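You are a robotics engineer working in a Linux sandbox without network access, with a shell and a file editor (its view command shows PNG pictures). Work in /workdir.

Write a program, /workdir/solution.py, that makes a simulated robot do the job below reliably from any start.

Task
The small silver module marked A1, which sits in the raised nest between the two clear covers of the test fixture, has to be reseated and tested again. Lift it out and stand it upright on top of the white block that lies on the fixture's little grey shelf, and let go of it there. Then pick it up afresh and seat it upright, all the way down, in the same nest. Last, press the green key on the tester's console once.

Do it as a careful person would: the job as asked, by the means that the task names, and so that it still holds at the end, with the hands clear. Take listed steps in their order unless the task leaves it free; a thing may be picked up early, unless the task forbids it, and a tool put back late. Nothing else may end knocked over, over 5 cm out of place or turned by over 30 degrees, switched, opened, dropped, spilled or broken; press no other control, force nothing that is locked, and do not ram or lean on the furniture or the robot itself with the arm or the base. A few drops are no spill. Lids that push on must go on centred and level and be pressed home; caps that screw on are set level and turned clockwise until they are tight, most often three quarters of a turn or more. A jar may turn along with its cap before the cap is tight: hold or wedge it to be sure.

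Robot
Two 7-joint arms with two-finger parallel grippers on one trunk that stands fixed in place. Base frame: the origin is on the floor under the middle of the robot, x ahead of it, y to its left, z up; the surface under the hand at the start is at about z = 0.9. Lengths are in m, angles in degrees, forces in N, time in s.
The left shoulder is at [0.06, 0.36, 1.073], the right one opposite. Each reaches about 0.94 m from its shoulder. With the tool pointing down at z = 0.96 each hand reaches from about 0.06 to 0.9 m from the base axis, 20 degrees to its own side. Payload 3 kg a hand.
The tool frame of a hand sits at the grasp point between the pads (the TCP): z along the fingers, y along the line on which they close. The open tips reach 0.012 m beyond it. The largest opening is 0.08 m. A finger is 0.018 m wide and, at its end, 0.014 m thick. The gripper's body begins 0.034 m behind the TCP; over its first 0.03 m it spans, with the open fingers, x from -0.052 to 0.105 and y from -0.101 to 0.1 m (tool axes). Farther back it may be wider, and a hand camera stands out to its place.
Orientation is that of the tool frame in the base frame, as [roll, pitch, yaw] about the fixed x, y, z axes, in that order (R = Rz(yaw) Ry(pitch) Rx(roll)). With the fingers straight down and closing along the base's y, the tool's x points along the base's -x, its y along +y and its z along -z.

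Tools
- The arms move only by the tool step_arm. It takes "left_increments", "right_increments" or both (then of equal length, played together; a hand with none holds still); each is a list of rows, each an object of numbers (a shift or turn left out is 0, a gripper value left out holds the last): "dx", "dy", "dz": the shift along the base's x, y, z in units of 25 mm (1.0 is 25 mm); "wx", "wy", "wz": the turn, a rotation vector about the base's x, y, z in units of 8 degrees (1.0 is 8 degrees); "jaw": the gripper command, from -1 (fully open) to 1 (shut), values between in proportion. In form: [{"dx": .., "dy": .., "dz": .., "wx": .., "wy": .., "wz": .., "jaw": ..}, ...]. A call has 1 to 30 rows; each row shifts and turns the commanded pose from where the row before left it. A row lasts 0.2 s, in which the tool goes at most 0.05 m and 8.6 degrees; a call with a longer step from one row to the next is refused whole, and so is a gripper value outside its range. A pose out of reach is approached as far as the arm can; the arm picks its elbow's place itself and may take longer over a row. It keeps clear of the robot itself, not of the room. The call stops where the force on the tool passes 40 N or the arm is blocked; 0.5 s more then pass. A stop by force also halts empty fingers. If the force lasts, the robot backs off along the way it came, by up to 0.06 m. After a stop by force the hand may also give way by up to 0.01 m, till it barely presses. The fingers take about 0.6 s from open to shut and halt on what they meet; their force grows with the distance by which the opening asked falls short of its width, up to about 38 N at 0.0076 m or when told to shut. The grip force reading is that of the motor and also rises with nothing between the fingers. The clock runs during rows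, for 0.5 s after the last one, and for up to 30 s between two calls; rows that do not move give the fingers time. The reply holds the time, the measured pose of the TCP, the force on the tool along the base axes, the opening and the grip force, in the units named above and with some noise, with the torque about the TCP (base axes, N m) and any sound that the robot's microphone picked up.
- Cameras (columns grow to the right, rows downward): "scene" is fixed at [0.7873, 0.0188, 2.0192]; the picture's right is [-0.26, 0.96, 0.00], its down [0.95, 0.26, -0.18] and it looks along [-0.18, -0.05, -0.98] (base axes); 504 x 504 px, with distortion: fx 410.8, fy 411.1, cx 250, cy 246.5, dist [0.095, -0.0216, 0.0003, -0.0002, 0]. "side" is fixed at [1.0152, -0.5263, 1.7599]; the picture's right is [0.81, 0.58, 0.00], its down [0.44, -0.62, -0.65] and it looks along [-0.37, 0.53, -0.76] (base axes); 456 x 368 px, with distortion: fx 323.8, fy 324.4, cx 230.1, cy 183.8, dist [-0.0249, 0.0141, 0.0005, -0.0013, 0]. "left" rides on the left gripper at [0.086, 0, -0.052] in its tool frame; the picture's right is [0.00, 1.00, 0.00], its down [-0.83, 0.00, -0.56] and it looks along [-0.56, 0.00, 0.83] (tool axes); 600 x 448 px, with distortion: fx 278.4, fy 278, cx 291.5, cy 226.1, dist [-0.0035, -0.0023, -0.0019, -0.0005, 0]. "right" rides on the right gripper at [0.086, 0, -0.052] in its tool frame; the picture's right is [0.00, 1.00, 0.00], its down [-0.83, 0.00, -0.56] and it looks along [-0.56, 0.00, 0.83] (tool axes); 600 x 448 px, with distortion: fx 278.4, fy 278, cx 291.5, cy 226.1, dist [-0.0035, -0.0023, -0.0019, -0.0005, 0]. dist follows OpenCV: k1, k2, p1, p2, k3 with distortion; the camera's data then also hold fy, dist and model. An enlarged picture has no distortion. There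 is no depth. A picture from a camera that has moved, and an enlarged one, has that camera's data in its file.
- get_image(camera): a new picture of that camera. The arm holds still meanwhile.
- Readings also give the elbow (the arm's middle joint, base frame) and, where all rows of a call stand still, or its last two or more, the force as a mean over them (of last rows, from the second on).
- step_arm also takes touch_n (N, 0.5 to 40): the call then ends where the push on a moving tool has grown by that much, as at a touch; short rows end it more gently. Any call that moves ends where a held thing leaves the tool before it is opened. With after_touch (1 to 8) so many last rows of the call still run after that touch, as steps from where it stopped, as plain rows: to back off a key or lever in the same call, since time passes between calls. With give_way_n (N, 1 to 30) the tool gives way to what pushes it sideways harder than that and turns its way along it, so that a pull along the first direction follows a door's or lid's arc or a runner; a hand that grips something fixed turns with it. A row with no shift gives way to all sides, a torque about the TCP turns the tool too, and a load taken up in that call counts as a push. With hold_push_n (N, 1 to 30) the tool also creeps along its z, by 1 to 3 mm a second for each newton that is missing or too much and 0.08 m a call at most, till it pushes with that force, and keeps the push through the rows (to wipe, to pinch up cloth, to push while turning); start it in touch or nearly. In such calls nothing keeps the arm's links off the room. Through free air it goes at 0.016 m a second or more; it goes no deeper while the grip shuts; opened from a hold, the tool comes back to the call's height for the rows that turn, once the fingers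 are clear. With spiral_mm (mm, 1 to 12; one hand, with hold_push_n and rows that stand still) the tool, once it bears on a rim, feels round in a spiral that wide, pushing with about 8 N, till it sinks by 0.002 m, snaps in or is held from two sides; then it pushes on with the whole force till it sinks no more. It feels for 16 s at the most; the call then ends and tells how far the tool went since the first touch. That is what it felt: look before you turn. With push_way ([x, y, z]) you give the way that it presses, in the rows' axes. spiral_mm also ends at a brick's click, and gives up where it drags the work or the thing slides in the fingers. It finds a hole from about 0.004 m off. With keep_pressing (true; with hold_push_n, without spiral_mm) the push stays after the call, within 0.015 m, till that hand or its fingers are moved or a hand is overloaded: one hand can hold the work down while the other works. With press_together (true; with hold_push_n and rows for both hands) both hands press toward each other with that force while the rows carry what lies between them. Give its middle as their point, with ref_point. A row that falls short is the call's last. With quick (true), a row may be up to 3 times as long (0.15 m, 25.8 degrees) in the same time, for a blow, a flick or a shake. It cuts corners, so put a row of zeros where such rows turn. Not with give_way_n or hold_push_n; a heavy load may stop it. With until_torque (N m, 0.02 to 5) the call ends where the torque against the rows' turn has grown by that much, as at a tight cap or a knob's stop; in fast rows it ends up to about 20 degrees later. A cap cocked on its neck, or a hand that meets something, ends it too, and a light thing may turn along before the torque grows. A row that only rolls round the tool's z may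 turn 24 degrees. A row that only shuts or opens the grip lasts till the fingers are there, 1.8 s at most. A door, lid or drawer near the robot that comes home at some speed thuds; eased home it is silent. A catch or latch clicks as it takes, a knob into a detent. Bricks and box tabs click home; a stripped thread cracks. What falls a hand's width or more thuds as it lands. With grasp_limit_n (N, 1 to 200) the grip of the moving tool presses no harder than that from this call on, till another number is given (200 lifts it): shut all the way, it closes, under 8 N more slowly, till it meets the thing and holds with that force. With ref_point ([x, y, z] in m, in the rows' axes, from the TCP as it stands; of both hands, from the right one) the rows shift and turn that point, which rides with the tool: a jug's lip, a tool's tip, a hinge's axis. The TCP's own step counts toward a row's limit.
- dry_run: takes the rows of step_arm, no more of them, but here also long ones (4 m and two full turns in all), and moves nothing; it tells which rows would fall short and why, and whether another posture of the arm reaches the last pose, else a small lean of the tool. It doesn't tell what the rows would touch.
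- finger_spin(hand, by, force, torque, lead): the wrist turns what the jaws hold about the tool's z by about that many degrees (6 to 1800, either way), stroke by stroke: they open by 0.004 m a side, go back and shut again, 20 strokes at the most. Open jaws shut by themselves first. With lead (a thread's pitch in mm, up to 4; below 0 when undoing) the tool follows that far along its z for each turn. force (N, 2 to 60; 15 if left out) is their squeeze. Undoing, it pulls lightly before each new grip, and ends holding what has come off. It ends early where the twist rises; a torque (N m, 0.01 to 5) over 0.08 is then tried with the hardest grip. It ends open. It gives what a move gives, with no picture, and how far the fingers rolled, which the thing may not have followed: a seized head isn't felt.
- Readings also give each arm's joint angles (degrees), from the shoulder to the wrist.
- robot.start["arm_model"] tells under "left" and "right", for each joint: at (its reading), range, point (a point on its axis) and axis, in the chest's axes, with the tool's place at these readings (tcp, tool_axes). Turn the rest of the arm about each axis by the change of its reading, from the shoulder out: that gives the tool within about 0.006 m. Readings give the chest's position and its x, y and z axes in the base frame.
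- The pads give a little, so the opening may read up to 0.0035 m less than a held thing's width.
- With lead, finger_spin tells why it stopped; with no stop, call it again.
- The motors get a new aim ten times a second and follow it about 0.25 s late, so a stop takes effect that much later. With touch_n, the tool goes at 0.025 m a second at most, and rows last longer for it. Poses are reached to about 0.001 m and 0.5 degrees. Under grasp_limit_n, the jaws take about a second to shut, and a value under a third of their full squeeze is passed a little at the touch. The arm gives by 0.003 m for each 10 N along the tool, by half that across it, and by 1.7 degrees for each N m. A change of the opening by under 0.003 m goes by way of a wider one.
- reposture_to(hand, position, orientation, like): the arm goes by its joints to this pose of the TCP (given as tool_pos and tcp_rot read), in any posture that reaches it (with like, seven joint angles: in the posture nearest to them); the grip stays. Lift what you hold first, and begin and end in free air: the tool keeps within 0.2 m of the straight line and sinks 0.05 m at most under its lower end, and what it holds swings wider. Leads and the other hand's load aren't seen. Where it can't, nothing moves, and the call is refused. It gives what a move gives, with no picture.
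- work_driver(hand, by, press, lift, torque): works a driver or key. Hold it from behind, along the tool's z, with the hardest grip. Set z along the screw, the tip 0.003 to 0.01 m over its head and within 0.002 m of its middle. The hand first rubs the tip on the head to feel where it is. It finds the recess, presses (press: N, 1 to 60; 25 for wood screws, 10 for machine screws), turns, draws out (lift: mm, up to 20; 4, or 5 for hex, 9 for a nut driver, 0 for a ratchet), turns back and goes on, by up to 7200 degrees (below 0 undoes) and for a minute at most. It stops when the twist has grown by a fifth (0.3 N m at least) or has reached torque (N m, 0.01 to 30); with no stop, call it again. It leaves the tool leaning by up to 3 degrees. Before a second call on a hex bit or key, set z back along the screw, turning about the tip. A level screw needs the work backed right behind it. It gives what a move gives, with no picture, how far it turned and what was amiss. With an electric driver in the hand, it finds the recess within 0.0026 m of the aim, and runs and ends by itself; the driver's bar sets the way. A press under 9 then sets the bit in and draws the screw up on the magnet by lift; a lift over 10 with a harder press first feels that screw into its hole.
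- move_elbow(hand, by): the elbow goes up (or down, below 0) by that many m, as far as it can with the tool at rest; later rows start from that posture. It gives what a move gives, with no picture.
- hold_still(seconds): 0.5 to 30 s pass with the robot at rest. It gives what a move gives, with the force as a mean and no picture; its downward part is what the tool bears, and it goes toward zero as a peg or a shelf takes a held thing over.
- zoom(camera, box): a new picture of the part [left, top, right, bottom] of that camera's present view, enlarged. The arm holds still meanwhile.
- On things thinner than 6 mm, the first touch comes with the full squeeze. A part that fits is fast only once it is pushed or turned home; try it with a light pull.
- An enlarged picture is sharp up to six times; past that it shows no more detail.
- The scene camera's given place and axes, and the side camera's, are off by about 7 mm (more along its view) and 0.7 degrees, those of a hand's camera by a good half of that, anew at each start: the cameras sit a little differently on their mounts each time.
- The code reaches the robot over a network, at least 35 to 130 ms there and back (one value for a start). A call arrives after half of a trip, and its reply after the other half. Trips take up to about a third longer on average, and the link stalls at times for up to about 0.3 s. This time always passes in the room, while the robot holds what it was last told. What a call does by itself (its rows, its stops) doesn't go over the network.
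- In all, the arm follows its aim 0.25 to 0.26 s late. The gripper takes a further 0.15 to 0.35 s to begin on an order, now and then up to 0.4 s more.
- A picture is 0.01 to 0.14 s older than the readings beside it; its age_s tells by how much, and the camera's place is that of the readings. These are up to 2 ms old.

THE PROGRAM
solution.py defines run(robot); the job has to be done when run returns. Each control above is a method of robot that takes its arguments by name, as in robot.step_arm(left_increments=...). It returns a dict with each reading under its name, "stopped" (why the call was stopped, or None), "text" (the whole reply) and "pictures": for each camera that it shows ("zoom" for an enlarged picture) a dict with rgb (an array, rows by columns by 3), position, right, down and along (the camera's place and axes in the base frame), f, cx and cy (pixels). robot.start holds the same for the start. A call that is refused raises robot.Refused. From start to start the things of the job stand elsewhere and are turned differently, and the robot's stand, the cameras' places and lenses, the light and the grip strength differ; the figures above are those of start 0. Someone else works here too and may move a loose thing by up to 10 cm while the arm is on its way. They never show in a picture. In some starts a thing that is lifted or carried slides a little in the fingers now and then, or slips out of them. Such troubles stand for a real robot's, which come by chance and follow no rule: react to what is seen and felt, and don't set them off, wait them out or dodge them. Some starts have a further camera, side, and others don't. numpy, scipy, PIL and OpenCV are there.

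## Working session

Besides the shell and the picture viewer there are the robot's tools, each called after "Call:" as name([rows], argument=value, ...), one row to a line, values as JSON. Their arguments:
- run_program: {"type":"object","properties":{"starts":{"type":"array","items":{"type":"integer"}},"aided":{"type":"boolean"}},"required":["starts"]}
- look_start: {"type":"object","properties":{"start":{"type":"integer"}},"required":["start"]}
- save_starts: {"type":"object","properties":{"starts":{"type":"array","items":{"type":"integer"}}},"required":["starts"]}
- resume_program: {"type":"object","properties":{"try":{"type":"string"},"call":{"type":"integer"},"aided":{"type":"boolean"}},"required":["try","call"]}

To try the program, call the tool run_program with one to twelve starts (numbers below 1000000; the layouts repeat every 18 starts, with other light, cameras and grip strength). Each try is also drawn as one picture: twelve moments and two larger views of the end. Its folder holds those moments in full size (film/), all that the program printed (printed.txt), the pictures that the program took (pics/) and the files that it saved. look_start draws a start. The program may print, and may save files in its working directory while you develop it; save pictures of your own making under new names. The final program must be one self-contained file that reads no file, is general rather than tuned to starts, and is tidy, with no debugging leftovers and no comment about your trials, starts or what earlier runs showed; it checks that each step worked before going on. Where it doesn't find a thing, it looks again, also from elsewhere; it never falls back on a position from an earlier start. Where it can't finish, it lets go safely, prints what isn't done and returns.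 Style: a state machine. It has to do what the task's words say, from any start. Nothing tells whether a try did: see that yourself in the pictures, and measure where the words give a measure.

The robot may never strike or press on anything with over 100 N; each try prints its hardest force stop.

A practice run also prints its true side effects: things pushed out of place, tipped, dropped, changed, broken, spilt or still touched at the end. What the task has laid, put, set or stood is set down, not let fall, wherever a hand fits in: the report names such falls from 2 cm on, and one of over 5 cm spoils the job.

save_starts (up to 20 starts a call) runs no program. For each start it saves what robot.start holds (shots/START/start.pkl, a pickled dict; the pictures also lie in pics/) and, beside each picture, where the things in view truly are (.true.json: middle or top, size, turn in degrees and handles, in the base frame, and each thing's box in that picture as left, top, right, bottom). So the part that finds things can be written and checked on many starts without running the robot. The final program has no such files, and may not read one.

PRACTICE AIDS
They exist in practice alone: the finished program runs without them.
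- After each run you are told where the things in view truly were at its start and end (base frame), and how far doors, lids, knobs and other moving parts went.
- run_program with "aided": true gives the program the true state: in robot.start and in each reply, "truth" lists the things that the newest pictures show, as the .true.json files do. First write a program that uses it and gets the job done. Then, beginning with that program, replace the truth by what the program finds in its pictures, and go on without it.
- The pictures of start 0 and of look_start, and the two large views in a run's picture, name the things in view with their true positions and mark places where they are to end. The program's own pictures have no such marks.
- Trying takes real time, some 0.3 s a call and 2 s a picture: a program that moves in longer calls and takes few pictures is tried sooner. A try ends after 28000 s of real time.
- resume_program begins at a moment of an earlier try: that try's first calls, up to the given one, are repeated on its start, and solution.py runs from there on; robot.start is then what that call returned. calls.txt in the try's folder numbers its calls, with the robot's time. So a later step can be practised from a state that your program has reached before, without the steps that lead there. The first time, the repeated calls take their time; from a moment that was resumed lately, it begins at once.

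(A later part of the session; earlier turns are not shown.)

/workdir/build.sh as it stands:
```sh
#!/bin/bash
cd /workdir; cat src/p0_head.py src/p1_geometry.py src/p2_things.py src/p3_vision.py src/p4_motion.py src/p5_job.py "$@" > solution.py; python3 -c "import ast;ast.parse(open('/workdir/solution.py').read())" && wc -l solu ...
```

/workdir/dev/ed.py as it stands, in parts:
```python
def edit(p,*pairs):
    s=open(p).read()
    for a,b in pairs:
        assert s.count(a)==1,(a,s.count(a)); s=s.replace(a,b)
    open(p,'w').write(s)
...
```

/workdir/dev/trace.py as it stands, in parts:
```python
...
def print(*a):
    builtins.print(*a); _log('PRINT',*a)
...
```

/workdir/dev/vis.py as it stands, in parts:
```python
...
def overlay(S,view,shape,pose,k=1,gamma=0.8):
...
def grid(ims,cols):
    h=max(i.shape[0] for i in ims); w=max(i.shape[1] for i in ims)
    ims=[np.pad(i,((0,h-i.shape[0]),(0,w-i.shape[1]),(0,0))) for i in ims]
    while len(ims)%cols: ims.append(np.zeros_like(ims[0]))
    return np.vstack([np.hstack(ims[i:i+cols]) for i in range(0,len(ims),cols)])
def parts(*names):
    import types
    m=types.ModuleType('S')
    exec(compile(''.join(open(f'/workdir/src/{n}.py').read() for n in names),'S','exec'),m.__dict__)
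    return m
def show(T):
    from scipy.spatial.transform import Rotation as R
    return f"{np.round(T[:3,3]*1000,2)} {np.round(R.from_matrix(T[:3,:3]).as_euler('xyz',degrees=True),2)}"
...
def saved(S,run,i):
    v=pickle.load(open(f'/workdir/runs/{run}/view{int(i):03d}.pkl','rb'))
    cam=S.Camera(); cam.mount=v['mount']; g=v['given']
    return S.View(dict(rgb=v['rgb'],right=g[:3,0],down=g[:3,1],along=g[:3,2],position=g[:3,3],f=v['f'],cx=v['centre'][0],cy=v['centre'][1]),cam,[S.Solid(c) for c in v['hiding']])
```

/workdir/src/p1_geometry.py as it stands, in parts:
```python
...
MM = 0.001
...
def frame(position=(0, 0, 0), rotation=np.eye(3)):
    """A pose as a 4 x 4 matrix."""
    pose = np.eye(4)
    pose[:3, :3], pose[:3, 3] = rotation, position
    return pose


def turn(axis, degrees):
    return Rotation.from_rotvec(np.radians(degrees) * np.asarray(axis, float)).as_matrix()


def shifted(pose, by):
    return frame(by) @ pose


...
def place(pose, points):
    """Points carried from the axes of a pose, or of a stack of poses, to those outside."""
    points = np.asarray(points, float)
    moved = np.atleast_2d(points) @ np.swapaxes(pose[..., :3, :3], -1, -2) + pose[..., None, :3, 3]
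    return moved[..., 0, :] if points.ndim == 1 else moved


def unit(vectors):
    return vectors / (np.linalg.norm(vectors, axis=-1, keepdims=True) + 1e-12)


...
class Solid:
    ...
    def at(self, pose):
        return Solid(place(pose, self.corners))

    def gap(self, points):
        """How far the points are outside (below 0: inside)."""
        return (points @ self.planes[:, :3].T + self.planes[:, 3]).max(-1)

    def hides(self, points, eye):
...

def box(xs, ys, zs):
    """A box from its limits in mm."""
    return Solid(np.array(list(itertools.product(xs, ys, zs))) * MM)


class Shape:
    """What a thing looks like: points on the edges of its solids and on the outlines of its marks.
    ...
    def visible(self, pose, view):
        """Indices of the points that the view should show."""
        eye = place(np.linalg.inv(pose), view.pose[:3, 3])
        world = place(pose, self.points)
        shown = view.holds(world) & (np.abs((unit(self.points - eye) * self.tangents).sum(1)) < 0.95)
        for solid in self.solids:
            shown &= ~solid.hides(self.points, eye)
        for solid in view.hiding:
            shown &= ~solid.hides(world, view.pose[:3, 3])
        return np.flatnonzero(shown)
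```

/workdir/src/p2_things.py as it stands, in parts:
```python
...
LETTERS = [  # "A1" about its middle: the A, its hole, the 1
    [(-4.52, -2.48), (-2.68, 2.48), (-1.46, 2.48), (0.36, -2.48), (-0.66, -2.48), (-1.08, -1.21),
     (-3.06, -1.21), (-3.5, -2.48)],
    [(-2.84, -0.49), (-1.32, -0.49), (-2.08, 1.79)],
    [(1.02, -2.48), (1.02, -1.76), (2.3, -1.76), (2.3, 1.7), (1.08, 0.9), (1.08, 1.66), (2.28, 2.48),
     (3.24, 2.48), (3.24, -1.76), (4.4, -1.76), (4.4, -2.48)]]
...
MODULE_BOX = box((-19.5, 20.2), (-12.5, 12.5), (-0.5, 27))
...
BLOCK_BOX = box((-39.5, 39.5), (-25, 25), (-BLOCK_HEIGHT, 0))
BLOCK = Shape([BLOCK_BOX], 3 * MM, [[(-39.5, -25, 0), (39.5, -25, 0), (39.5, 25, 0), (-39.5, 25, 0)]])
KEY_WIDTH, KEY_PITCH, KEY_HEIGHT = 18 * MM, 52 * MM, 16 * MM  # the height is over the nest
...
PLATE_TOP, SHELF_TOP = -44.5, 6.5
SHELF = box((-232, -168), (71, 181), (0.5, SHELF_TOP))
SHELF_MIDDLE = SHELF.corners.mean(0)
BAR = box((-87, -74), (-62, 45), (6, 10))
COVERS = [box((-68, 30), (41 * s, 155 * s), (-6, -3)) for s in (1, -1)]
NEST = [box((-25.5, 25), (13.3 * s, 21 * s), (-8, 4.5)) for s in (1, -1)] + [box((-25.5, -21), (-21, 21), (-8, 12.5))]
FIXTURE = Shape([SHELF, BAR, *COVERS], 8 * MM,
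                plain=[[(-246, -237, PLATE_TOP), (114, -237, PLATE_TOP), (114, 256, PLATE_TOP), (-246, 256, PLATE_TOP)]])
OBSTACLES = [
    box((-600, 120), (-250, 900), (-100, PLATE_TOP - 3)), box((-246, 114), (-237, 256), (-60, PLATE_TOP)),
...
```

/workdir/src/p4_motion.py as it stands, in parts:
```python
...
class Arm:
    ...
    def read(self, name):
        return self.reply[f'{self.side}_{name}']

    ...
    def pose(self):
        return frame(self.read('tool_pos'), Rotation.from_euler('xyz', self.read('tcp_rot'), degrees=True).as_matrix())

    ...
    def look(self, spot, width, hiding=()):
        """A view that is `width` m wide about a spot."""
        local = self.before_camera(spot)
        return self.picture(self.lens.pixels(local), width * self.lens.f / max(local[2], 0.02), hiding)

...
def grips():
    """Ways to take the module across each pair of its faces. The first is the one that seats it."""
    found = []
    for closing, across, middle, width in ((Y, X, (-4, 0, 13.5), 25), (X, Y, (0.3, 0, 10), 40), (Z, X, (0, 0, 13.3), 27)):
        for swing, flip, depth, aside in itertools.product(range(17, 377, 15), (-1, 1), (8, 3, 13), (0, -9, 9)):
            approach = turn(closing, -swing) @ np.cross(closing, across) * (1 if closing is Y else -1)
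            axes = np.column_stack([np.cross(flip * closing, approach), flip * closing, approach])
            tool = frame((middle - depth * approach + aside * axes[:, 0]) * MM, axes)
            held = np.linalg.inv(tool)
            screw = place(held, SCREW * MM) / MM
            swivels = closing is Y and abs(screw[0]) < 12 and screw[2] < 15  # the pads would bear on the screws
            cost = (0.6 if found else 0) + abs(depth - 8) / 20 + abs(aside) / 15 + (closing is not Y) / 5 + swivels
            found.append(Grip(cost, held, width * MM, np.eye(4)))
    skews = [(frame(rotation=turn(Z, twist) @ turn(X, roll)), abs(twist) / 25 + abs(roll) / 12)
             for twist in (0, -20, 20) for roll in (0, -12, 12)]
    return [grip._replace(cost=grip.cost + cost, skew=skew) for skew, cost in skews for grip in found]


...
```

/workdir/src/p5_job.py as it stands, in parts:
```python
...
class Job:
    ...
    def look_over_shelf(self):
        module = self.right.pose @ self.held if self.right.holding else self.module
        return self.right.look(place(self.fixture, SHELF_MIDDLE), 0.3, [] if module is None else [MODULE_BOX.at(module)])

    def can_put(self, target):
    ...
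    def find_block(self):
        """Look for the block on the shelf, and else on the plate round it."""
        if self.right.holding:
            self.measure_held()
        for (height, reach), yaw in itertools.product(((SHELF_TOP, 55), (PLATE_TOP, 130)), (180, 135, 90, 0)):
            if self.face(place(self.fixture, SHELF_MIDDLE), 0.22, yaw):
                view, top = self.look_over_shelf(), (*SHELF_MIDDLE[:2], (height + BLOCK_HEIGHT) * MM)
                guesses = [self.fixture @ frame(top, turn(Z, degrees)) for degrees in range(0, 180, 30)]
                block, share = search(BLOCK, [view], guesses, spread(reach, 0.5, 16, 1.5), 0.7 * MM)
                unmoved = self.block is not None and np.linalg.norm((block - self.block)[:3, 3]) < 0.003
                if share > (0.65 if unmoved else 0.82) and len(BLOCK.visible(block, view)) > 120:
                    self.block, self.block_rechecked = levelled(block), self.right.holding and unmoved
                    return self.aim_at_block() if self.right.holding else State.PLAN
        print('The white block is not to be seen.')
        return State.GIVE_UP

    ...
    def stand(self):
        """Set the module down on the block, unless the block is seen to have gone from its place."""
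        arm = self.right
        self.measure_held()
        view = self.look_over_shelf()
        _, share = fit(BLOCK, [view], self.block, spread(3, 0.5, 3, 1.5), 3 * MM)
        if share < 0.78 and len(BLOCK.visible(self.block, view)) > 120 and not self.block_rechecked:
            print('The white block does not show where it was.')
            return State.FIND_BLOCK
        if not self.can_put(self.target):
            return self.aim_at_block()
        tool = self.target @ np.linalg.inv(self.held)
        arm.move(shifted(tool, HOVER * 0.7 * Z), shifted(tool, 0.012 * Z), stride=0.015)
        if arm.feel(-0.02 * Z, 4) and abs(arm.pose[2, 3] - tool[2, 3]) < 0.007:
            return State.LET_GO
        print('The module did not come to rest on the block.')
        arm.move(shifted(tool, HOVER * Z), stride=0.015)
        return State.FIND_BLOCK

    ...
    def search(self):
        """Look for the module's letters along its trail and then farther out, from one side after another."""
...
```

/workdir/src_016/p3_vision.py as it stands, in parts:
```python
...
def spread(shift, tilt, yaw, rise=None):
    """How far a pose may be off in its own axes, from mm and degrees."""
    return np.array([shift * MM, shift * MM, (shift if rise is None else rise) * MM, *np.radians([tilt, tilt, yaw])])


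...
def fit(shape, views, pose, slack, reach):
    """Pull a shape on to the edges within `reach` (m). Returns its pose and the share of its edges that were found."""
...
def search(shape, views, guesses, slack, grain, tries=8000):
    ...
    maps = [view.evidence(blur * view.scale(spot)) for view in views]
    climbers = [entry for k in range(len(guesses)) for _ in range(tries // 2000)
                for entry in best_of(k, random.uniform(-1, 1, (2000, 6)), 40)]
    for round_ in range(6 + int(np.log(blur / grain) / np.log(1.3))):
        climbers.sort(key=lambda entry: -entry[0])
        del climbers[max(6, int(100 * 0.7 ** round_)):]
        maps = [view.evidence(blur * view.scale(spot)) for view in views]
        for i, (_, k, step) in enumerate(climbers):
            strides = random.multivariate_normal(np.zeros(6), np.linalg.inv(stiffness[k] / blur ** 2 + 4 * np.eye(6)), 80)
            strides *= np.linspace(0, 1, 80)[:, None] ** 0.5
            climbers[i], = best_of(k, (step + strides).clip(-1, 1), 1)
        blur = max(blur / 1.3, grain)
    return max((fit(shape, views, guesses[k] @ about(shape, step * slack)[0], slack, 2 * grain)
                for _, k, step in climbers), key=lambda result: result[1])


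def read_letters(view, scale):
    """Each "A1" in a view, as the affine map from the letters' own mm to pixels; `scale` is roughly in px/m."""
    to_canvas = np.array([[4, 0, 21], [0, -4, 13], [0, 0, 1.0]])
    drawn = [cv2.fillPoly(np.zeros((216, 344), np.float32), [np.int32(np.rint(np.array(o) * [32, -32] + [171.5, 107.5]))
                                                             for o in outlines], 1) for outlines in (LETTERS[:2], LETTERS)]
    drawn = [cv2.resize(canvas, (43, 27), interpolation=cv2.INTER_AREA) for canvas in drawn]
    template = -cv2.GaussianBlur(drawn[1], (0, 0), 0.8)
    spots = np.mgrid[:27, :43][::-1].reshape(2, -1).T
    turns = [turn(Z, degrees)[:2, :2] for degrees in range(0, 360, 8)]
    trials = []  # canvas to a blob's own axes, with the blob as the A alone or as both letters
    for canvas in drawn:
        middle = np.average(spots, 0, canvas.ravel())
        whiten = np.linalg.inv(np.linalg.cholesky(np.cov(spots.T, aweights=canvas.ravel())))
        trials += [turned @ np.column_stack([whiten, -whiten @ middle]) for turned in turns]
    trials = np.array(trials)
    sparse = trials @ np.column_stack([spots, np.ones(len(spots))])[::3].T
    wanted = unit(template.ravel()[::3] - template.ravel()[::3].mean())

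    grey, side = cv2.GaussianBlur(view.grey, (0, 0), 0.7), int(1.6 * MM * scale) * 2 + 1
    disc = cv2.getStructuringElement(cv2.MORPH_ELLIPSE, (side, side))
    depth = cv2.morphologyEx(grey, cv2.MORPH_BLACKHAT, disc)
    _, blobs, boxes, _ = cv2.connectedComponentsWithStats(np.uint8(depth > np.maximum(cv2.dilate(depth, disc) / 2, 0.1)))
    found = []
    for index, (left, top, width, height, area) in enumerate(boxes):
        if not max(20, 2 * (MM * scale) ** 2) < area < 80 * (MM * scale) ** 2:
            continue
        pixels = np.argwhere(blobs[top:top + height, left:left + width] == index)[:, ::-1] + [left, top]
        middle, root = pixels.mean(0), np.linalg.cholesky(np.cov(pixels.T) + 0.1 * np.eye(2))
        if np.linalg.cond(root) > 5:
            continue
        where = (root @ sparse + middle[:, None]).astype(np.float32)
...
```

```bash
cd /workdir && ls runs | tail -30 && ls runs/021_start13 | head -40 && cat dev/t17.py && cat dev/vis.py && cat dev/trace.py && cat dev/sumlog.sh && cat dev/ed.py
```

```text
015_start5
015_start7
016_start0
016_start1
016_start11
016_start17
016_start5
016_start7
017_start7
018_start17
018_start2
018_start3
018_start4
018_start7
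018_start8
019_start10
019_start12
019_start13
019_start14
019_start15
019_start16
019_start6
019_start9
020_start15
021_start13
021_start15
021_start16
021_start2
021_start3
021_start9
calls.txt
film
film.png
log.txt
pics
printed.txt
solution.py
view000.pkl
view001.pkl
view002.pkl
view003.pkl
view004.pkl
view005.pkl
view006.pkl
view007.pkl
view008.pkl
view009.pkl
view010.pkl
view011.pkl
view012.pkl
view013.pkl
view014.pkl
view015.pkl
view016.pkl
view017.pkl
view018.pkl
view019.pkl
view020.pkl
view021.pkl
view022.pkl
view023.pkl
view024.pkl
view025.pkl
view026.pkl
view027.pkl
view028.pkl
view029.pkl
view030.pkl
view031.pkl
view032.pkl
import sys; sys.path.insert(0,'/workdir/dev')
from vis import *
S=parts('p0_head','p1_geometry','p2_things','p3_vision')
ims=[]
for run,k in (('018_start2',45),('018_start2',46),('018_start2',48),('018_start2',49)):
    v=saved(S,run,k)
    b=S.frame([.6493,-.1792,.9724],S.turn(S.Z,90.6))
    p,s=S.fit(S.BLOCK,[v],b,S.spread(3,.5,3,1.5),.003); print(k,s,len(S.BLOCK.visible(p,v)))
    ims.append(overlay(S,v,S.BLOCK,p,1))
cv2.imwrite('/tmp/v.png',cv2.resize(grid(ims,2),None,fx=1300/2/ims[0].shape[1],fy=1300/2/ims[0].shape[1],interpolation=cv2.INTER_AREA))
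import numpy as np, cv2, pickle
def load(run):
    return pickle.load(open(f'/workdir/runs/{run}/out.pkl','rb'))
def pic(r): return list(r['pictures'].values())[0]
def overlay(S,view,shape,pose,k=1,gamma=0.8):
    im=np.clip(255*(view.rgb[...,::-1]/255.)**gamma,0,255).astype(np.uint8)
    if k!=1: im=cv2.resize(im,None,fx=k,fy=k,interpolation=cv2.INTER_CUBIC)
    im=np.ascontiguousarray(im)
    ch=shape.visible(pose,view)
    if len(ch):
        px,_=view.outline(shape,pose,ch)
        _,_,clear=view.match(shape,pose,ch,2.5)
        for p,c in zip(px,clear):
            q=((p+0.5)*k-0.5)*16
            cv2.circle(im,(int(q[0]),int(q[1])),14,(0,255,0) if c>0.5 else (0,0,255),-1,cv2.LINE_AA,4)
    return im
def ortho(S,view,pose,origin,u,v,ur,vr,k=14,gamma=0.7,step=2):
    "orthophoto of the plane origin+a*u+b*v (mm, object axes), v up"
    a=np.arange(ur[0],ur[1],1/k); b=np.arange(vr[1],vr[0],-1/k)
    P=(np.array(origin)+a[None,:,None]*np.array(u)+b[:,None,None]*np.array(v))*0.001
    px=view.project(S.place(pose,P.reshape(-1,3))).reshape(len(b),len(a),2).astype(np.float32)
    im=cv2.remap(view.rgb[...,::-1].copy(),px[...,0],px[...,1],cv2.INTER_CUBIC)
    im=np.clip(255*(im/255.)**gamma,0,255).astype(np.uint8)
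    for x in range(int(np.ceil(ur[0]/step))*step,int(ur[1]),step):
        c=int(round((x-ur[0])*k))
        if x%(2*step)==0: cv2.putText(im,str(x),(c-8,10),0,0.36,(0,255,255),1)
        for y in range(int(np.ceil(vr[0]/step))*step,int(vr[1]),step):
            r=int(round((vr[1]-y)*k)); cv2.circle(im,(c,r),1 if x%(2*step)==0 and y%(2*step)==0 else 0,(0,0,255),-1)
            if y%(2*step)==0: cv2.putText(im,str(y),(0,r+4),0,0.36,(0,255,255),1)
    return im
def grid(ims,cols):
    h=max(i.shape[0] for i in ims); w=max(i.shape[1] for i in ims)
    ims=[np.pad(i,((0,h-i.shape[0]),(0,w-i.shape[1]),(0,0))) for i in ims]
    while len(ims)%cols: ims.append(np.zeros_like(ims[0]))
    return np.vstack([np.hstack(ims[i:i+cols]) for i in range(0,len(ims),cols)])
def parts(*names):
    import types
    m=types.ModuleType('S')
    exec(compile(''.join(open(f'/workdir/src/{n}.py').read() for n in names),'S','exec'),m.__dict__)
    return m
def show(T):
    from scipy.spatial.transform import Rotation as R
    return f"{np.round(T[:3,3]*1000,2)} {np.round(R.from_matrix(T[:3,:3]).as_euler('xyz',degrees=True),2)}"
def tool(S,p):
    A=np.column_stack([p['right'],p['down'],p['along']]); C=S.frame([0.086,0,-0.052],np.column_stack([[0,1,0],[-0.8265,0,-0.563],[-0.563,0,0.8265]]))
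    return S.frame(p['position'],A)@np.linalg.inv(C)
def mkview(S,r,cam,opening,extra=()):
    p=pic(r) if 'pictures' in r else r
    T=tool(S,p)
    return S.View(p,cam,[s.at(T) for s in S.hand_solids(opening)[:4]]+list(extra))
def saved(S,run,i):
    v=pickle.load(open(f'/workdir/runs/{run}/view{int(i):03d}.pkl','rb'))
    cam=S.Camera(); cam.mount=v['mount']; g=v['given']
    return S.View(dict(rgb=v['rgb'],right=g[:3,0],down=g[:3,1],along=g[:3,2],position=g[:3,3],f=v['f'],cx=v['centre'][0],cy=v['centre'][1]),cam,[S.Solid(c) for c in v['hiding']])


# ---- development only
import builtins, pickle, warnings, time as _time
warnings.filterwarnings('ignore','Gimbal')
def _log(*a):
    with open('log.txt','a') as f: builtins.print(*a,file=f)
def _show(T):
    return 'None' if T is None else f"{np.round(T[:3,3]*1000,1)}{np.round(Rotation.from_matrix(T[:3,:3]).as_euler('xyz',degrees=True),1)}"
def print(*a):
    builtins.print(*a); _log('PRINT',*a)
def _wrap(name):
    f=getattr(Job,name)
    def g(self,*a,**k):
        t=_time.time(); _log('>',name,'t',self.right.reply.get('t'))
        r=f(self,*a,**k)
        extra={'find_fixture':lambda:_show(self.fixture),'find_nest':lambda:_show(self.fixture)+' mount '+_show(self.right.camera.mount),'find_block':lambda:_show(self.block),
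               'plan':lambda:self.move and f'cost {self.move.cost:.2f} pick {np.round(bearing(self.move.pick))} open {self.move.opening} esc {self.move.escape} put {np.round(bearing(self.move.target@np.linalg.inv(self.move.grip.held)))} target {_show(self.move.target)}',
               'inspect':lambda:_show(self.module),'search':lambda:_show(self.module),'find_key':lambda:self.key,'stand':lambda:_show(self.block)+' held '+_show(self.held)+' at '+_show(self.right.pose@self.held),
               'seat':lambda:'held '+_show(self.held)+' at '+_show(np.linalg.inv(self.fixture)@self.right.pose@self.held)}.get(name,lambda:'')()
        _log('<',name,r.name,f'{_time.time()-t:.0f}s',extra); return r
    setattr(Job,name,g)
for _s in State:
    if _s is not State.END: _wrap(_s.name.lower())
_step=Arm.step
def _step2(self,rows,**k):
    try: return _step(self,rows,**k)
    finally: _log('   step',self.side,len(rows),k or '',np.round(self.pose[:3,3]*1000,1),np.round(bearing(self.pose)),'J',np.int32(self.read('joint angles')).tolist(),'F',self.read('force'),'op',self.read('opening'),self.reply['stopped'] or '',self.reply.get('heard',''))
Arm.step=_step2
_views=[]
_picture=Arm.picture
def _picture2(self,*a,**k):
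    v=_picture(self,*a,**k); _views.append(dict(rgb=v.rgb,given=v.given,mount=self.camera.mount,f=v.f,centre=v.centre,hiding=[s.corners for s in v.hiding],side=self.side))
    pickle.dump(_views[-1],open(f'view{len(_views)-1:03d}.pkl','wb')); _log('   picture',len(_views)-1); return v
Arm.picture=_picture2
_fm=find_module
def find_module(view,spot,guess=None):
    r=_fm(view,spot,guess); _log('   module',_show(r),'' if r is None else round(fit(MODULE,[view],r,spread(1,1,1),0.5*MM)[1],2)); return r
_se=search
def search(shape,*a,**k):
    r=_se(shape,*a,**k); _log('   search',_show(r[0]),round(r[1],2)); return r
_reaches=Arm.reaches
def _reaches2(self,path):
    r=_reaches(self,path)
    if not r: _log('   unreachable',np.round(path[-1][:3,3]*1000),np.round(bearing(path[-1])))
    return r
Arm.reaches=_reaches2
_rp=Arm.regain_posture
def _rp2(self):
    _rp(self); _log('PRINT reposture',self.read('joint angles'),self.reply['stopped'],self.reply['t'])
Arm.regain_posture=_rp2
#!/bin/bash
# compact view of logs: states and prints only
for d in "$@"; do echo "== $d"; grep -E "^<|PRINT" /workdir/runs/$d/log.txt | grep -vE "^< (find_fixture|find_nest|let_go|carry|find_key|press_key|withdraw)" | cut -c1-${W:-150}; done
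def edit(p,*pairs):
    s=open(p).read()
    for a,b in pairs:
        assert s.count(a)==1,(a,s.count(a)); s=s.replace(a,b)
    open(p,'w').write(s)
def between(p,a,b):
    s=open(p).read(); i=s.index(a); return s[i:s.index(b,i)] if b else s[i:]
```

```bash
cd /workdir && grep -vE "step" runs/021_start13/log.txt | head -60 | cut -c1-170; cat > dev/t22.py <<'E'
import sys; sys.path.insert(0,'/workdir/dev')
from vis import *
import re
S=parts('p0_head','p1_geometry','p2_things','p3_vision')
run='021_start13'
L=open(f'/workdir/runs/{run}/log.txt').read().split('\n')
ims=[]
for i,l in enumerate(L):
    if l.startswith('   search') and L[i-1].startswith('   picture'):
        k=int(L[i-1].split()[1])
        if k==0: continue
        n=[float(x) for x in re.findall(r'-?\d+\.?\d*',l)]
        v=saved(S,run,k)
        b=S.frame(np.array(n[:3])/1000,S.turn(S.Z,n[5]))
        p,s=S.fit(S.BLOCK,[v],b,S.spread(3,.5,3,1.5),.003); print(k,n,s,len(S.BLOCK.visible(p,v)))
        ims.append(overlay(S,v,S.BLOCK,p,1,1))
ims=ims[:4]
cv2.imwrite('/tmp/v.png',cv2.resize(grid(ims,2),None,fx=1300/2/ims[0].shape[1],fy=1300/2/ims[0].shape[1],interpolation=cv2.INTER_AREA))
E
python3 dev/t22.py
```

```text
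> find_fixture t 0.0
   picture 0
   search [ 849.  -324.6  954.2][-0.1 -0.3  0.2] 0.79
< find_fixture FIND_NEST 7s [ 849.  -324.6  954.2][0.  0.  0.2]
> find_nest t 0.0
   picture 1
   module [ 848.3 -327.8  949.7][-0.5 -0.3 -0.4] 0.85
   picture 2
   module [ 845.1 -328.7  949. ][0.6 0.6 0.3] 0.8
   picture 3
   module [ 845.6 -327.3  947.7][ 0.5  0.4 -0.6] 0.79
   picture 4
   module [ 845.1 -330.8  948.3][-0.   1.  -0.3] 0.76
   picture 5
   module [ 846.5 -330.2  949.1][ 1.5 -0.5 -0.3] 0.8
< find_nest FIND_BLOCK 19s [ 847.5 -329.2  947.5][ 0.   0.  -0.2] mount [-1.9 -0.8  0.8][ 0.4  0.1 -0.1]
> find_block t 22.5
   picture 6
   search [ 648.8 -179.3  972.5][-0.6 -0.1 89.8] 0.81
   picture 7
   search [ 649.3 -179.1  973. ][ 0.7  0.1 89.9] 0.86
< find_block PLAN 14s [ 649.3 -179.1  973. ][ 0.   0.  89.9]
> plan t 30.8
< plan PICK 1s cost 3.16 pick [ -0. -17. 180.] open 0.045 esc [0. 0. 0.] put [ -0. -17. 180.] target [ 649.  -179.1  973.5][ 0.   0.  -0.2]
> pick t 30.8
   picture 8
   module [ 847.7 -329.4  947.3][-0.3 -0.7 -0.1] 0.83
< pick CARRY 12s 
> carry t 50.5
< carry STAND 4s 
> stand t 54.7
   picture 9
   module [ 651.2 -178.8 1009.7][ 0.1 -0.2 -0.9] 0.8
   picture 10
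PRINT The white block does not show where it was.
< stand FIND_BLOCK 3s [ 649.3 -179.1  973. ][ 0.   0.  89.9] held [ 0.7 -0.1 22.4][179.7 -16.8   0.8] at [ 651.2 -178.8 1009.7][ 0.1 -0.2 -0.9]
> find_block t 54.7
   picture 11
   module [ 651.3 -178.8 1009.8][ 0.1 -0.2 -0.9] 0.79
   picture 12
   search [ 658.4 -179.7  973.9][ 0.   0.1 89.4] 0.73
   picture 13
   search [ 649.4 -178.6  972.1][ 0.7 -0.4 90. ] 0.76
< find_block CARRY 18s [ 649.4 -178.6  972.1][ 0.  0. 90.]
> carry t 62.7
PRINT forced drop in carry 2 row 2 of 9
PRINT The module slipped out of the fingers.
> search t 68.8
   picture 14
   picture 15
   picture 16
   picture 17
   picture 18
   picture 19
   picture 20
   module [ 567.1 -316.5  900. ][  0.6  -0.5 -50.2] 0.84
   picture 21
   module [ 567.8 -316.7  900.5][  0.9  -0.5 -50.1] 0.81
   picture 22
   module [ 567.9 -316.3  900.4][ -0.5  -0.3 -50.1] 0.85
6 [648.8, -179.3, 972.5, -0.6, -0.1, 89.8, 0.81] 0.734169998514994 242
7 [649.3, -179.1, 973.0, 0.7, 0.1, 89.9, 0.86] 0.8545493523195712 271
12 [658.4, -179.7, 973.9, 0.0, 0.1, 89.4, 0.73] 0.7235547252823878 239
13 [649.4, -178.6, 972.1, 0.7, -0.4, 90.0, 0.76] 0.7539135136153743 210
23 [648.6, -179.8, 972.7, -0.7, -0.4, 89.8, 0.83] 0.7336233629321582 242
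29 [649.0, -179.4, 973.1, -0.4, 0.4, 90.0, 0.73] 0.7294997126203389 242
36 [652.4, -179.6, 973.4, -0.4, -0.4, 89.8, 0.73] 0.6479896327605534 218
37 [649.2, -178.9, 972.6, 0.6, 0.1, 89.9, 0.88] 0.8752260282758839 236
47 [649.3, -179.6, 972.6, 0.3, 0.4, 90.0, 0.74] 0.7392326819883335 242
```

View /tmp/v.png

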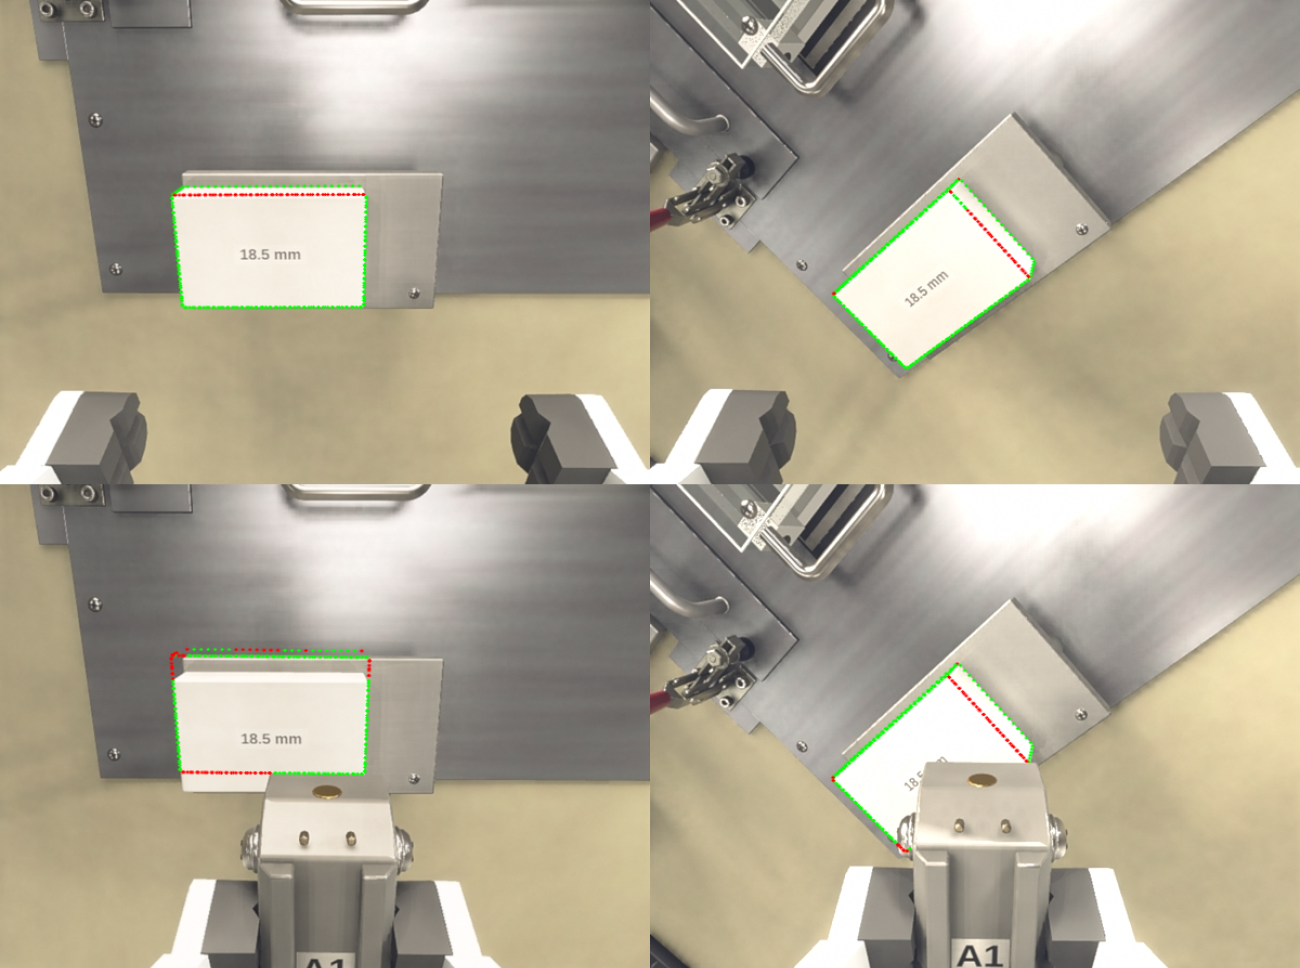

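```bash
cd /workdir && cp -r src src_021 && python3 - <<'E'
import sys; sys.path.insert(0,'dev')
from ed import *
edit('src/p1_geometry.py',
('''def box(xs, ys, zs):''','''def box(xs, ys, zs):'''),
('''            shown &= ~solid.hides(world, view.pose[:3, 3])
        return np.flatnonzero(shown)
''','''            shown &= ~solid.hides(world, view.pose[:3, 3])
        return np.flatnonzero(shown)


class Silhouette(Shape):
    """A shape so bright that the edges between its faces may not show."""

    def visible(self, pose, view):
        shown = super().visible(pose, view)
        points = self.points[shown]
        behind = points + MM * unit(points - place(np.linalg.inv(pose), view.pose[:3, 3]))
        return shown[np.all([solid.gap(behind) > 0 for solid in self.solids], 0)]
'''))
edit('src/p2_things.py',('BLOCK = Shape(','BLOCK = Silhouette('))
E
cat > dev/t23.py <<'E'
import sys; sys.path.insert(0,'/workdir/dev')
from vis import *
import re,glob,os
S=parts('p0_head','p1_geometry','p2_things','p3_vision')
OLD=S.Shape([S.BLOCK_BOX],3*S.MM,[[(-39.5,-25,0),(39.5,-25,0),(39.5,25,0),(-39.5,25,0)]])
num=lambda l:[float(x) for x in re.findall(r'-?\d+\.?\d*',l)]
for d in sys.argv[1:]:
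    run=os.path.basename(d)
    L=open(f'{d}/log.txt').read().split('\n')
    fx=None; blocks=[num(l.split('s ',1)[1]) for l in L if l.startswith('< find_block') and 'None' not in l]
    if not blocks: continue
    out=[];cnt=0;state=None
    for i,l in enumerate(L):
        if l.startswith('> '): state=l.split()[1]
        if l.startswith('< find_nest'):
            n=num(l.split('s ',1)[1]); fx=S.frame(np.array(n[:3])/1000,S.turn(S.Z,n[5]))
        if l.startswith('   search') and L[i-1].startswith('   picture') and state=='find_block' and cnt<(4 if run.endswith('13') else 2):
            k=int(L[i-1].split()[1]); cnt+=1
            v=saved(S,run,k); r=[]
            for shape in (OLD,S.BLOCK):
              for h,reach in ((S.SHELF_TOP,55),(S.PLATE_TOP,130)):
                top=(*S.SHELF_MIDDLE[:2],(h+S.BLOCK_HEIGHT)*S.MM)
                g=[fx@S.frame(top,S.turn(S.Z,dg)) for dg in range(0,180,30)]
                b,s=S.search(shape,[v],g,S.spread(reach,.5,16,1.5),.0007)
                r.append(f'{s:.2f}/{len(shape.visible(b,v))}/{np.linalg.norm(b[:3,3]*1000-blocks[0][:3]):.0f}')
            print(run,k,*r,flush=True)
E
(python3 dev/t23.py runs/021_* > /tmp/a.txt & python3 dev/t23.py runs/019_* > /tmp/b.txt; wait); cat /tmp/a.txt /tmp/b.txt
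```

```text
021_start13 6 0.81/242/1 0.48/227/58 1.00/178/0 0.60/176/56
021_start13 7 0.86/271/0 0.57/271/52 1.00/160/1 0.66/160/70
021_start13 12 0.72/238/9 0.45/236/51 0.99/136/1 0.00/0/142
021_start13 13 0.76/210/1 0.68/224/52 0.91/97/1 0.00/0/135
021_start15 6 0.97/242/0 0.54/237/51 0.96/179/0 0.59/179/54
021_start15 19 0.96/243/0 0.50/265/53 0.96/178/1 0.66/160/59
021_start16 6 0.94/243/0 0.49/228/58 0.95/178/0 0.58/178/57
021_start16 15 0.96/243/2 0.47/265/58 0.95/179/2 0.66/160/60
021_start2 6 0.89/242/0 0.58/227/56 1.00/178/0 0.60/173/58
021_start2 12 0.96/242/0 0.56/227/58 1.00/178/1 0.61/174/58
021_start3 6 0.94/242/0 0.52/236/52 0.94/178/0 0.59/178/54
021_start3 13 0.92/242/0 0.60/236/67 0.91/178/0 0.59/178/56
021_start9 6 0.98/242/0 0.55/236/52 0.98/178/0 0.60/175/55
021_start9 12 0.98/242/1 0.55/236/52 0.98/178/0 0.60/176/57
019_start10 6 0.90/242/0 0.48/236/50 0.89/178/0 0.58/178/54
019_start10 25 0.91/242/0 0.62/236/66 0.90/178/0 0.59/178/54
019_start12 6 0.93/242/0 0.53/236/53 0.94/178/0 0.59/178/56
019_start13 6 0.82/242/1 0.43/236/54 1.00/178/0 0.60/176/57
019_start13 7 0.86/271/0 0.57/271/52 1.00/160/1 0.66/160/69
019_start13 15 0.83/242/1 0.49/227/59 1.00/178/1 0.60/175/56
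019_start13 22 0.74/242/1 0.49/227/58 1.00/178/0 0.60/176/58
019_start14 6 0.96/242/0 0.44/236/50 0.99/178/0 0.59/177/56
019_start14 14 0.96/242/0 0.44/236/50 0.99/178/0 0.59/177/56
019_start15 6 0.97/243/0 0.55/236/50 0.98/178/0 0.58/178/55
019_start15 12 0.94/242/0 0.54/239/53 0.94/178/1 0.59/178/55
019_start16 6 0.97/242/0 0.55/237/52 0.97/178/0 0.58/178/57
019_start16 13 0.97/242/0 0.54/240/50 0.97/178/0 0.58/179/55
019_start6 6 0.91/242/0 0.58/236/67 0.90/178/0 0.60/177/54
019_start6 14 0.91/242/0 0.53/236/52 0.89/178/0 0.60/175/57
019_start9 6 0.96/242/0 0.53/237/53 0.95/178/0 0.60/176/57
019_start9 13 0.94/242/0 0.53/236/50 0.93/178/0 0.60/178/55
```

```bash
cd /workdir && cat > dev/t24.py <<'E'
import sys; sys.path.insert(0,'/workdir/dev')
from vis import *
import re,glob,os
S=parts('p0_head','p1_geometry','p2_things','p3_vision')
OLD=S.Shape([S.BLOCK_BOX],3*S.MM,[[(-39.5,-25,0),(39.5,-25,0),(39.5,25,0),(-39.5,25,0)]])
num=lambda l:[float(x) for x in re.findall(r'-?\d+\.?\d*',l)]
for d in sys.argv[1:]:
    run=os.path.basename(d)
    L=open(f'{d}/log.txt').read().split('\n')
    k=None;o=[]
    for i,l in enumerate(L):
        if l.startswith('   picture'): k=int(l.split()[1])
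        if l.startswith('< stand') and len(o)<3:
            n=num(l.split('s ',1)[1]); b=S.frame(np.array(n[:3])/1000,S.turn(S.Z,n[5]))
            v=saved(S,run,k); r=[]
            for shape in (OLD,S.BLOCK):
                p,s=S.fit(shape,[v],b,S.spread(3,.5,3,1.5),.003); r.append(f'{s:.2f}/{len(shape.visible(b,v))}')
            w=max(S.fit(S.BLOCK,[v],S.shifted(b,S.turn(S.Z,a)@S.X*.015),S.spread(3,.5,3,1.5),.003)[1] for a in range(0,360,45))
            o.append(' '.join(r)+f' off15:{w:.2f}')
    print(run,' | '.join(o))
E
python3 dev/t24.py runs/021_* runs/019_* runs/018_*
```

```text
021_start13 0.76/210 0.94/146 off15:0.60 | 0.80/210 0.95/146 off15:0.58
021_start15 0.92/210 0.92/146 off15:0.61 | 0.74/239 0.70/198 off15:0.59 | 0.79/215 0.77/174 off15:0.57
021_start16 0.91/207 0.89/143 off15:0.58
021_start2 0.91/209 0.88/145 off15:0.42 | 0.93/201 0.95/160 off15:0.78 | 0.96/91 0.96/91 off15:0.52
021_start3 0.96/169 0.93/128 off15:0.76
021_start9 0.90/136 0.84/95 off15:0.76 | 0.73/210 0.69/169 off15:0.50 | 0.92/170 0.91/129 off15:0.72
019_start10 0.92/168 0.89/127 off15:0.76 | 0.85/220 0.82/179 off15:0.75 | 0.86/208 0.82/144 off15:0.60
019_start12 0.90/210 0.89/146 off15:0.59
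019_start13 0.97/184 0.97/120 off15:0.62 | 0.86/222 0.97/181 off15:0.76 | 0.63/149 0.40/85 off15:0.33
019_start14 0.95/212 0.98/148 off15:0.62 | 0.89/205 0.89/164 off15:0.81
019_start15 0.91/239 0.90/198 off15:0.74 | 0.91/211 0.90/147 off15:0.58
019_start16 
019_start6 0.83/179 0.75/115 off15:0.45
019_start9 0.93/212 0.92/148 off15:0.55 | 0.56/245 0.48/181 off15:0.46 | 0.64/246 0.41/182 off15:0.59
018_start17 0.82/213 0.77/149 off15:0.53
018_start2 0.97/173 0.96/132 off15:0.78 | 0.94/239 0.95/198 off15:0.64
018_start3 0.96/239 0.96/198 off15:0.55
018_start4 0.96/215 0.97/151 off15:0.49 | 0.92/239 0.87/198 off15:0.80 | 0.97/142 0.97/142 off15:0.45
018_start7 0.88/173 0.84/132 off15:0.62
018_start8 0.89/211 0.91/147 off15:0.59 | 0.93/216 0.93/152 off15:0.72 | 0.99/132 0.99/132 off15:0.49
```

```bash
cd /workdir && cat > dev/t25.py <<'E'
import sys; sys.path.insert(0,'/workdir/dev')
from vis import *
import re,glob,os
S=parts('p0_head','p1_geometry','p2_things','p3_vision')
num=lambda l:[float(x) for x in re.findall(r'-?\d+\.?\d*',l)]
ims=[]
for run,j in (('019_start9',1),('019_start13',2),('021_start9',1),('019_start6',0),('018_start17',0),('021_start15',1)):
    L=open(f'runs/{run}/log.txt').read().split('\n')
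    k=None;o=[]
    for i,l in enumerate(L):
        if l.startswith('   picture'): k=int(l.split()[1])
        if l.startswith('< stand'): o.append((k,num(l.split('s ',1)[1])))
    k,n=o[j]; b=S.frame(np.array(n[:3])/1000,S.turn(S.Z,n[5])); v=saved(S,run,k)
    p,s=S.fit(S.BLOCK,[v],b,S.spread(3,.5,3,1.5),.003)
    ims.append(cv2.resize(overlay(S,v,S.BLOCK,p,1,1),(460,344),interpolation=cv2.INTER_AREA))
cv2.imwrite('/tmp/v.png',grid(ims,3))
E
python3 dev/t25.py
```

```text
(no output)
```

View /tmp/v.png

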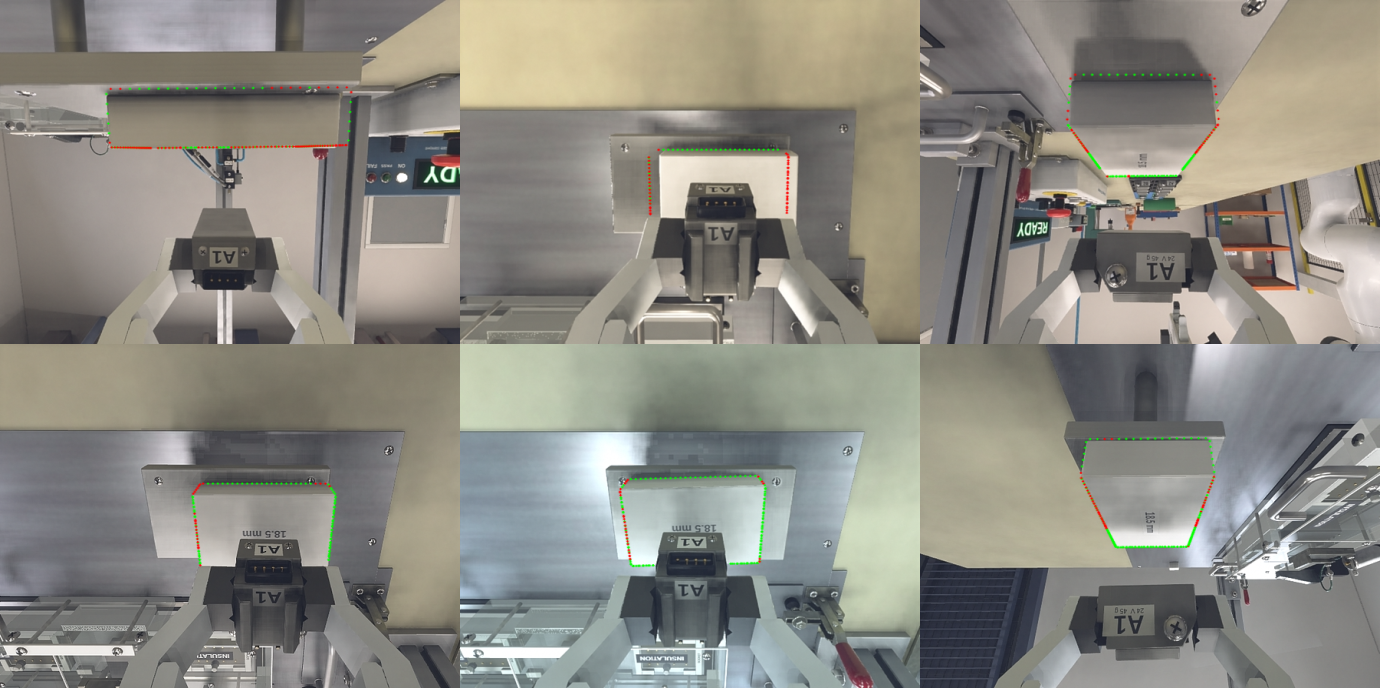

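```bash
cd /workdir && python3 - <<'E'
import sys; sys.path.insert(0,'dev')
from ed import *
edit('src/p5_job.py',
("if share > (0.65 if unmoved else 0.82) and len(BLOCK.visible(block, view)) > 120:","if share > (0.65 if unmoved else 0.78) and len(BLOCK.visible(block, view)) > 80:"),
("if share < 0.78 and len(BLOCK.visible(self.block, view)) > 120 and","if share < 0.76 and len(BLOCK.visible(self.block, view)) > 80 and"))
E
./build.sh; awk 'length>120{print FILENAME": "FNR": "length}' src/*.py; python3 -m pyflakes solution.py 2>&1 | head; python3 - <<'E'
import ast,re,collections
s=open('/workdir/solution.py').read()
t=ast.parse(s)
names=set()
for n in ast.walk(t):
    if isinstance(n,(ast.FunctionDef,ast.ClassDef)): names.add(n.name)
    if isinstance(n,ast.Name) and isinstance(n.ctx,ast.Store): names.add(n.id)
    if isinstance(n,ast.Attribute) and isinstance(n.ctx,ast.Store): names.add(n.attr)
    if isinstance(n,ast.arg): names.add(n.arg)
print([n for n in names if len(re.findall(r'\b'+n+r'\b',s))<2])
E
```

```text
1305 solution.py
src/p2_things.py: 69: 121
src/p3_vision.py: 178: 122
src/p3_vision.py: 190: 123
src/p3_vision.py: 207: 121
src/p4_motion.py: 219: 122
src/p5_job.py: 131: 121
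python3.13: No module named pyflakes
['withdraw', 'find_block', 'give_up', 'carry', 'find_fixture', 'inspect', 'press_key', 'stand', 'let_go', 'plan', 'find_nest']
```

```bash
cd /workdir && python3 - <<'E'
import sys; sys.path.insert(0,'dev')
from ed import *
edit('src/p2_things.py',
('''FIXTURE = Shape([SHELF, BAR, *COVERS], 8 * MM,
                plain=[[(-246, -237, PLATE_TOP), (114, -237, PLATE_TOP), (114, 256, PLATE_TOP), (-246, 256, PLATE_TOP)]])
''','''PLATE_RIM = [(x, y, PLATE_TOP) for x, y in ((-246, -237), (114, -237), (114, 256), (-246, 256))]
FIXTURE = Shape([SHELF, BAR, *COVERS], 8 * MM, plain=[PLATE_RIM])
'''))
edit('src/p3_vision.py',
('''            strides = random.multivariate_normal(np.zeros(6), np.linalg.inv(stiffness[k] / blur ** 2 + 4 * np.eye(6)), 80)
            strides *= np.linspace(0, 1, 80)[:, None] ** 0.5
''','''            scatter = np.linalg.inv(stiffness[k] / blur ** 2 + 4 * np.eye(6))
            strides = random.multivariate_normal(np.zeros(6), scatter, 80) * np.linspace(0, 1, 80)[:, None] ** 0.5
'''),
('''    drawn = [cv2.fillPoly(np.zeros((216, 344), np.float32), [np.int32(np.rint(np.array(o) * [32, -32] + [171.5, 107.5]))
                                                             for o in outlines], 1) for outlines in (LETTERS[:2], LETTERS)]
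''','''    outlines = [np.int32(np.rint(np.array(outline) * [32, -32] + [171.5, 107.5])) for outline in LETTERS]
    drawn = [cv2.fillPoly(np.zeros((216, 344), np.float32), part, 1) for part in (outlines[:2], outlines)]
'''),
('''    _, blobs, boxes, _ = cv2.connectedComponentsWithStats(np.uint8(depth > np.maximum(cv2.dilate(depth, disc) / 2, 0.1)))
''','''    ink = np.uint8(depth > np.maximum(cv2.dilate(depth, disc) / 2, 0.1))
    _, blobs, boxes, _ = cv2.connectedComponentsWithStats(ink)
'''))
edit('src/p4_motion.py',
('''    found = []
    for closing, across, middle, width in ((Y, X, (-4, 0, 13.5), 25), (X, Y, (0.3, 0, 10), 40), (Z, X, (0, 0, 13.3), 27)):
''','''    faces = [(Y, X, (-4, 0, 13.5), 25), (X, Y, (0.3, 0, 10), 40), (Z, X, (0, 0, 13.3), 27)]
    found = []
    for closing, across, middle, width in faces:
'''))
edit('src/p5_job.py',
('''        return self.right.look(place(self.fixture, SHELF_MIDDLE), 0.3, [] if module is None else [MODULE_BOX.at(module)])
''','''        hiding = [] if module is None else [MODULE_BOX.at(module)]
        return self.right.look(place(self.fixture, SHELF_MIDDLE), 0.3, hiding)
'''))
E
./build.sh dev/trace.py; awk 'length>120{print FILENAME": "FNR": "length}' src/*.py
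```

```text
1359 solution.py
```

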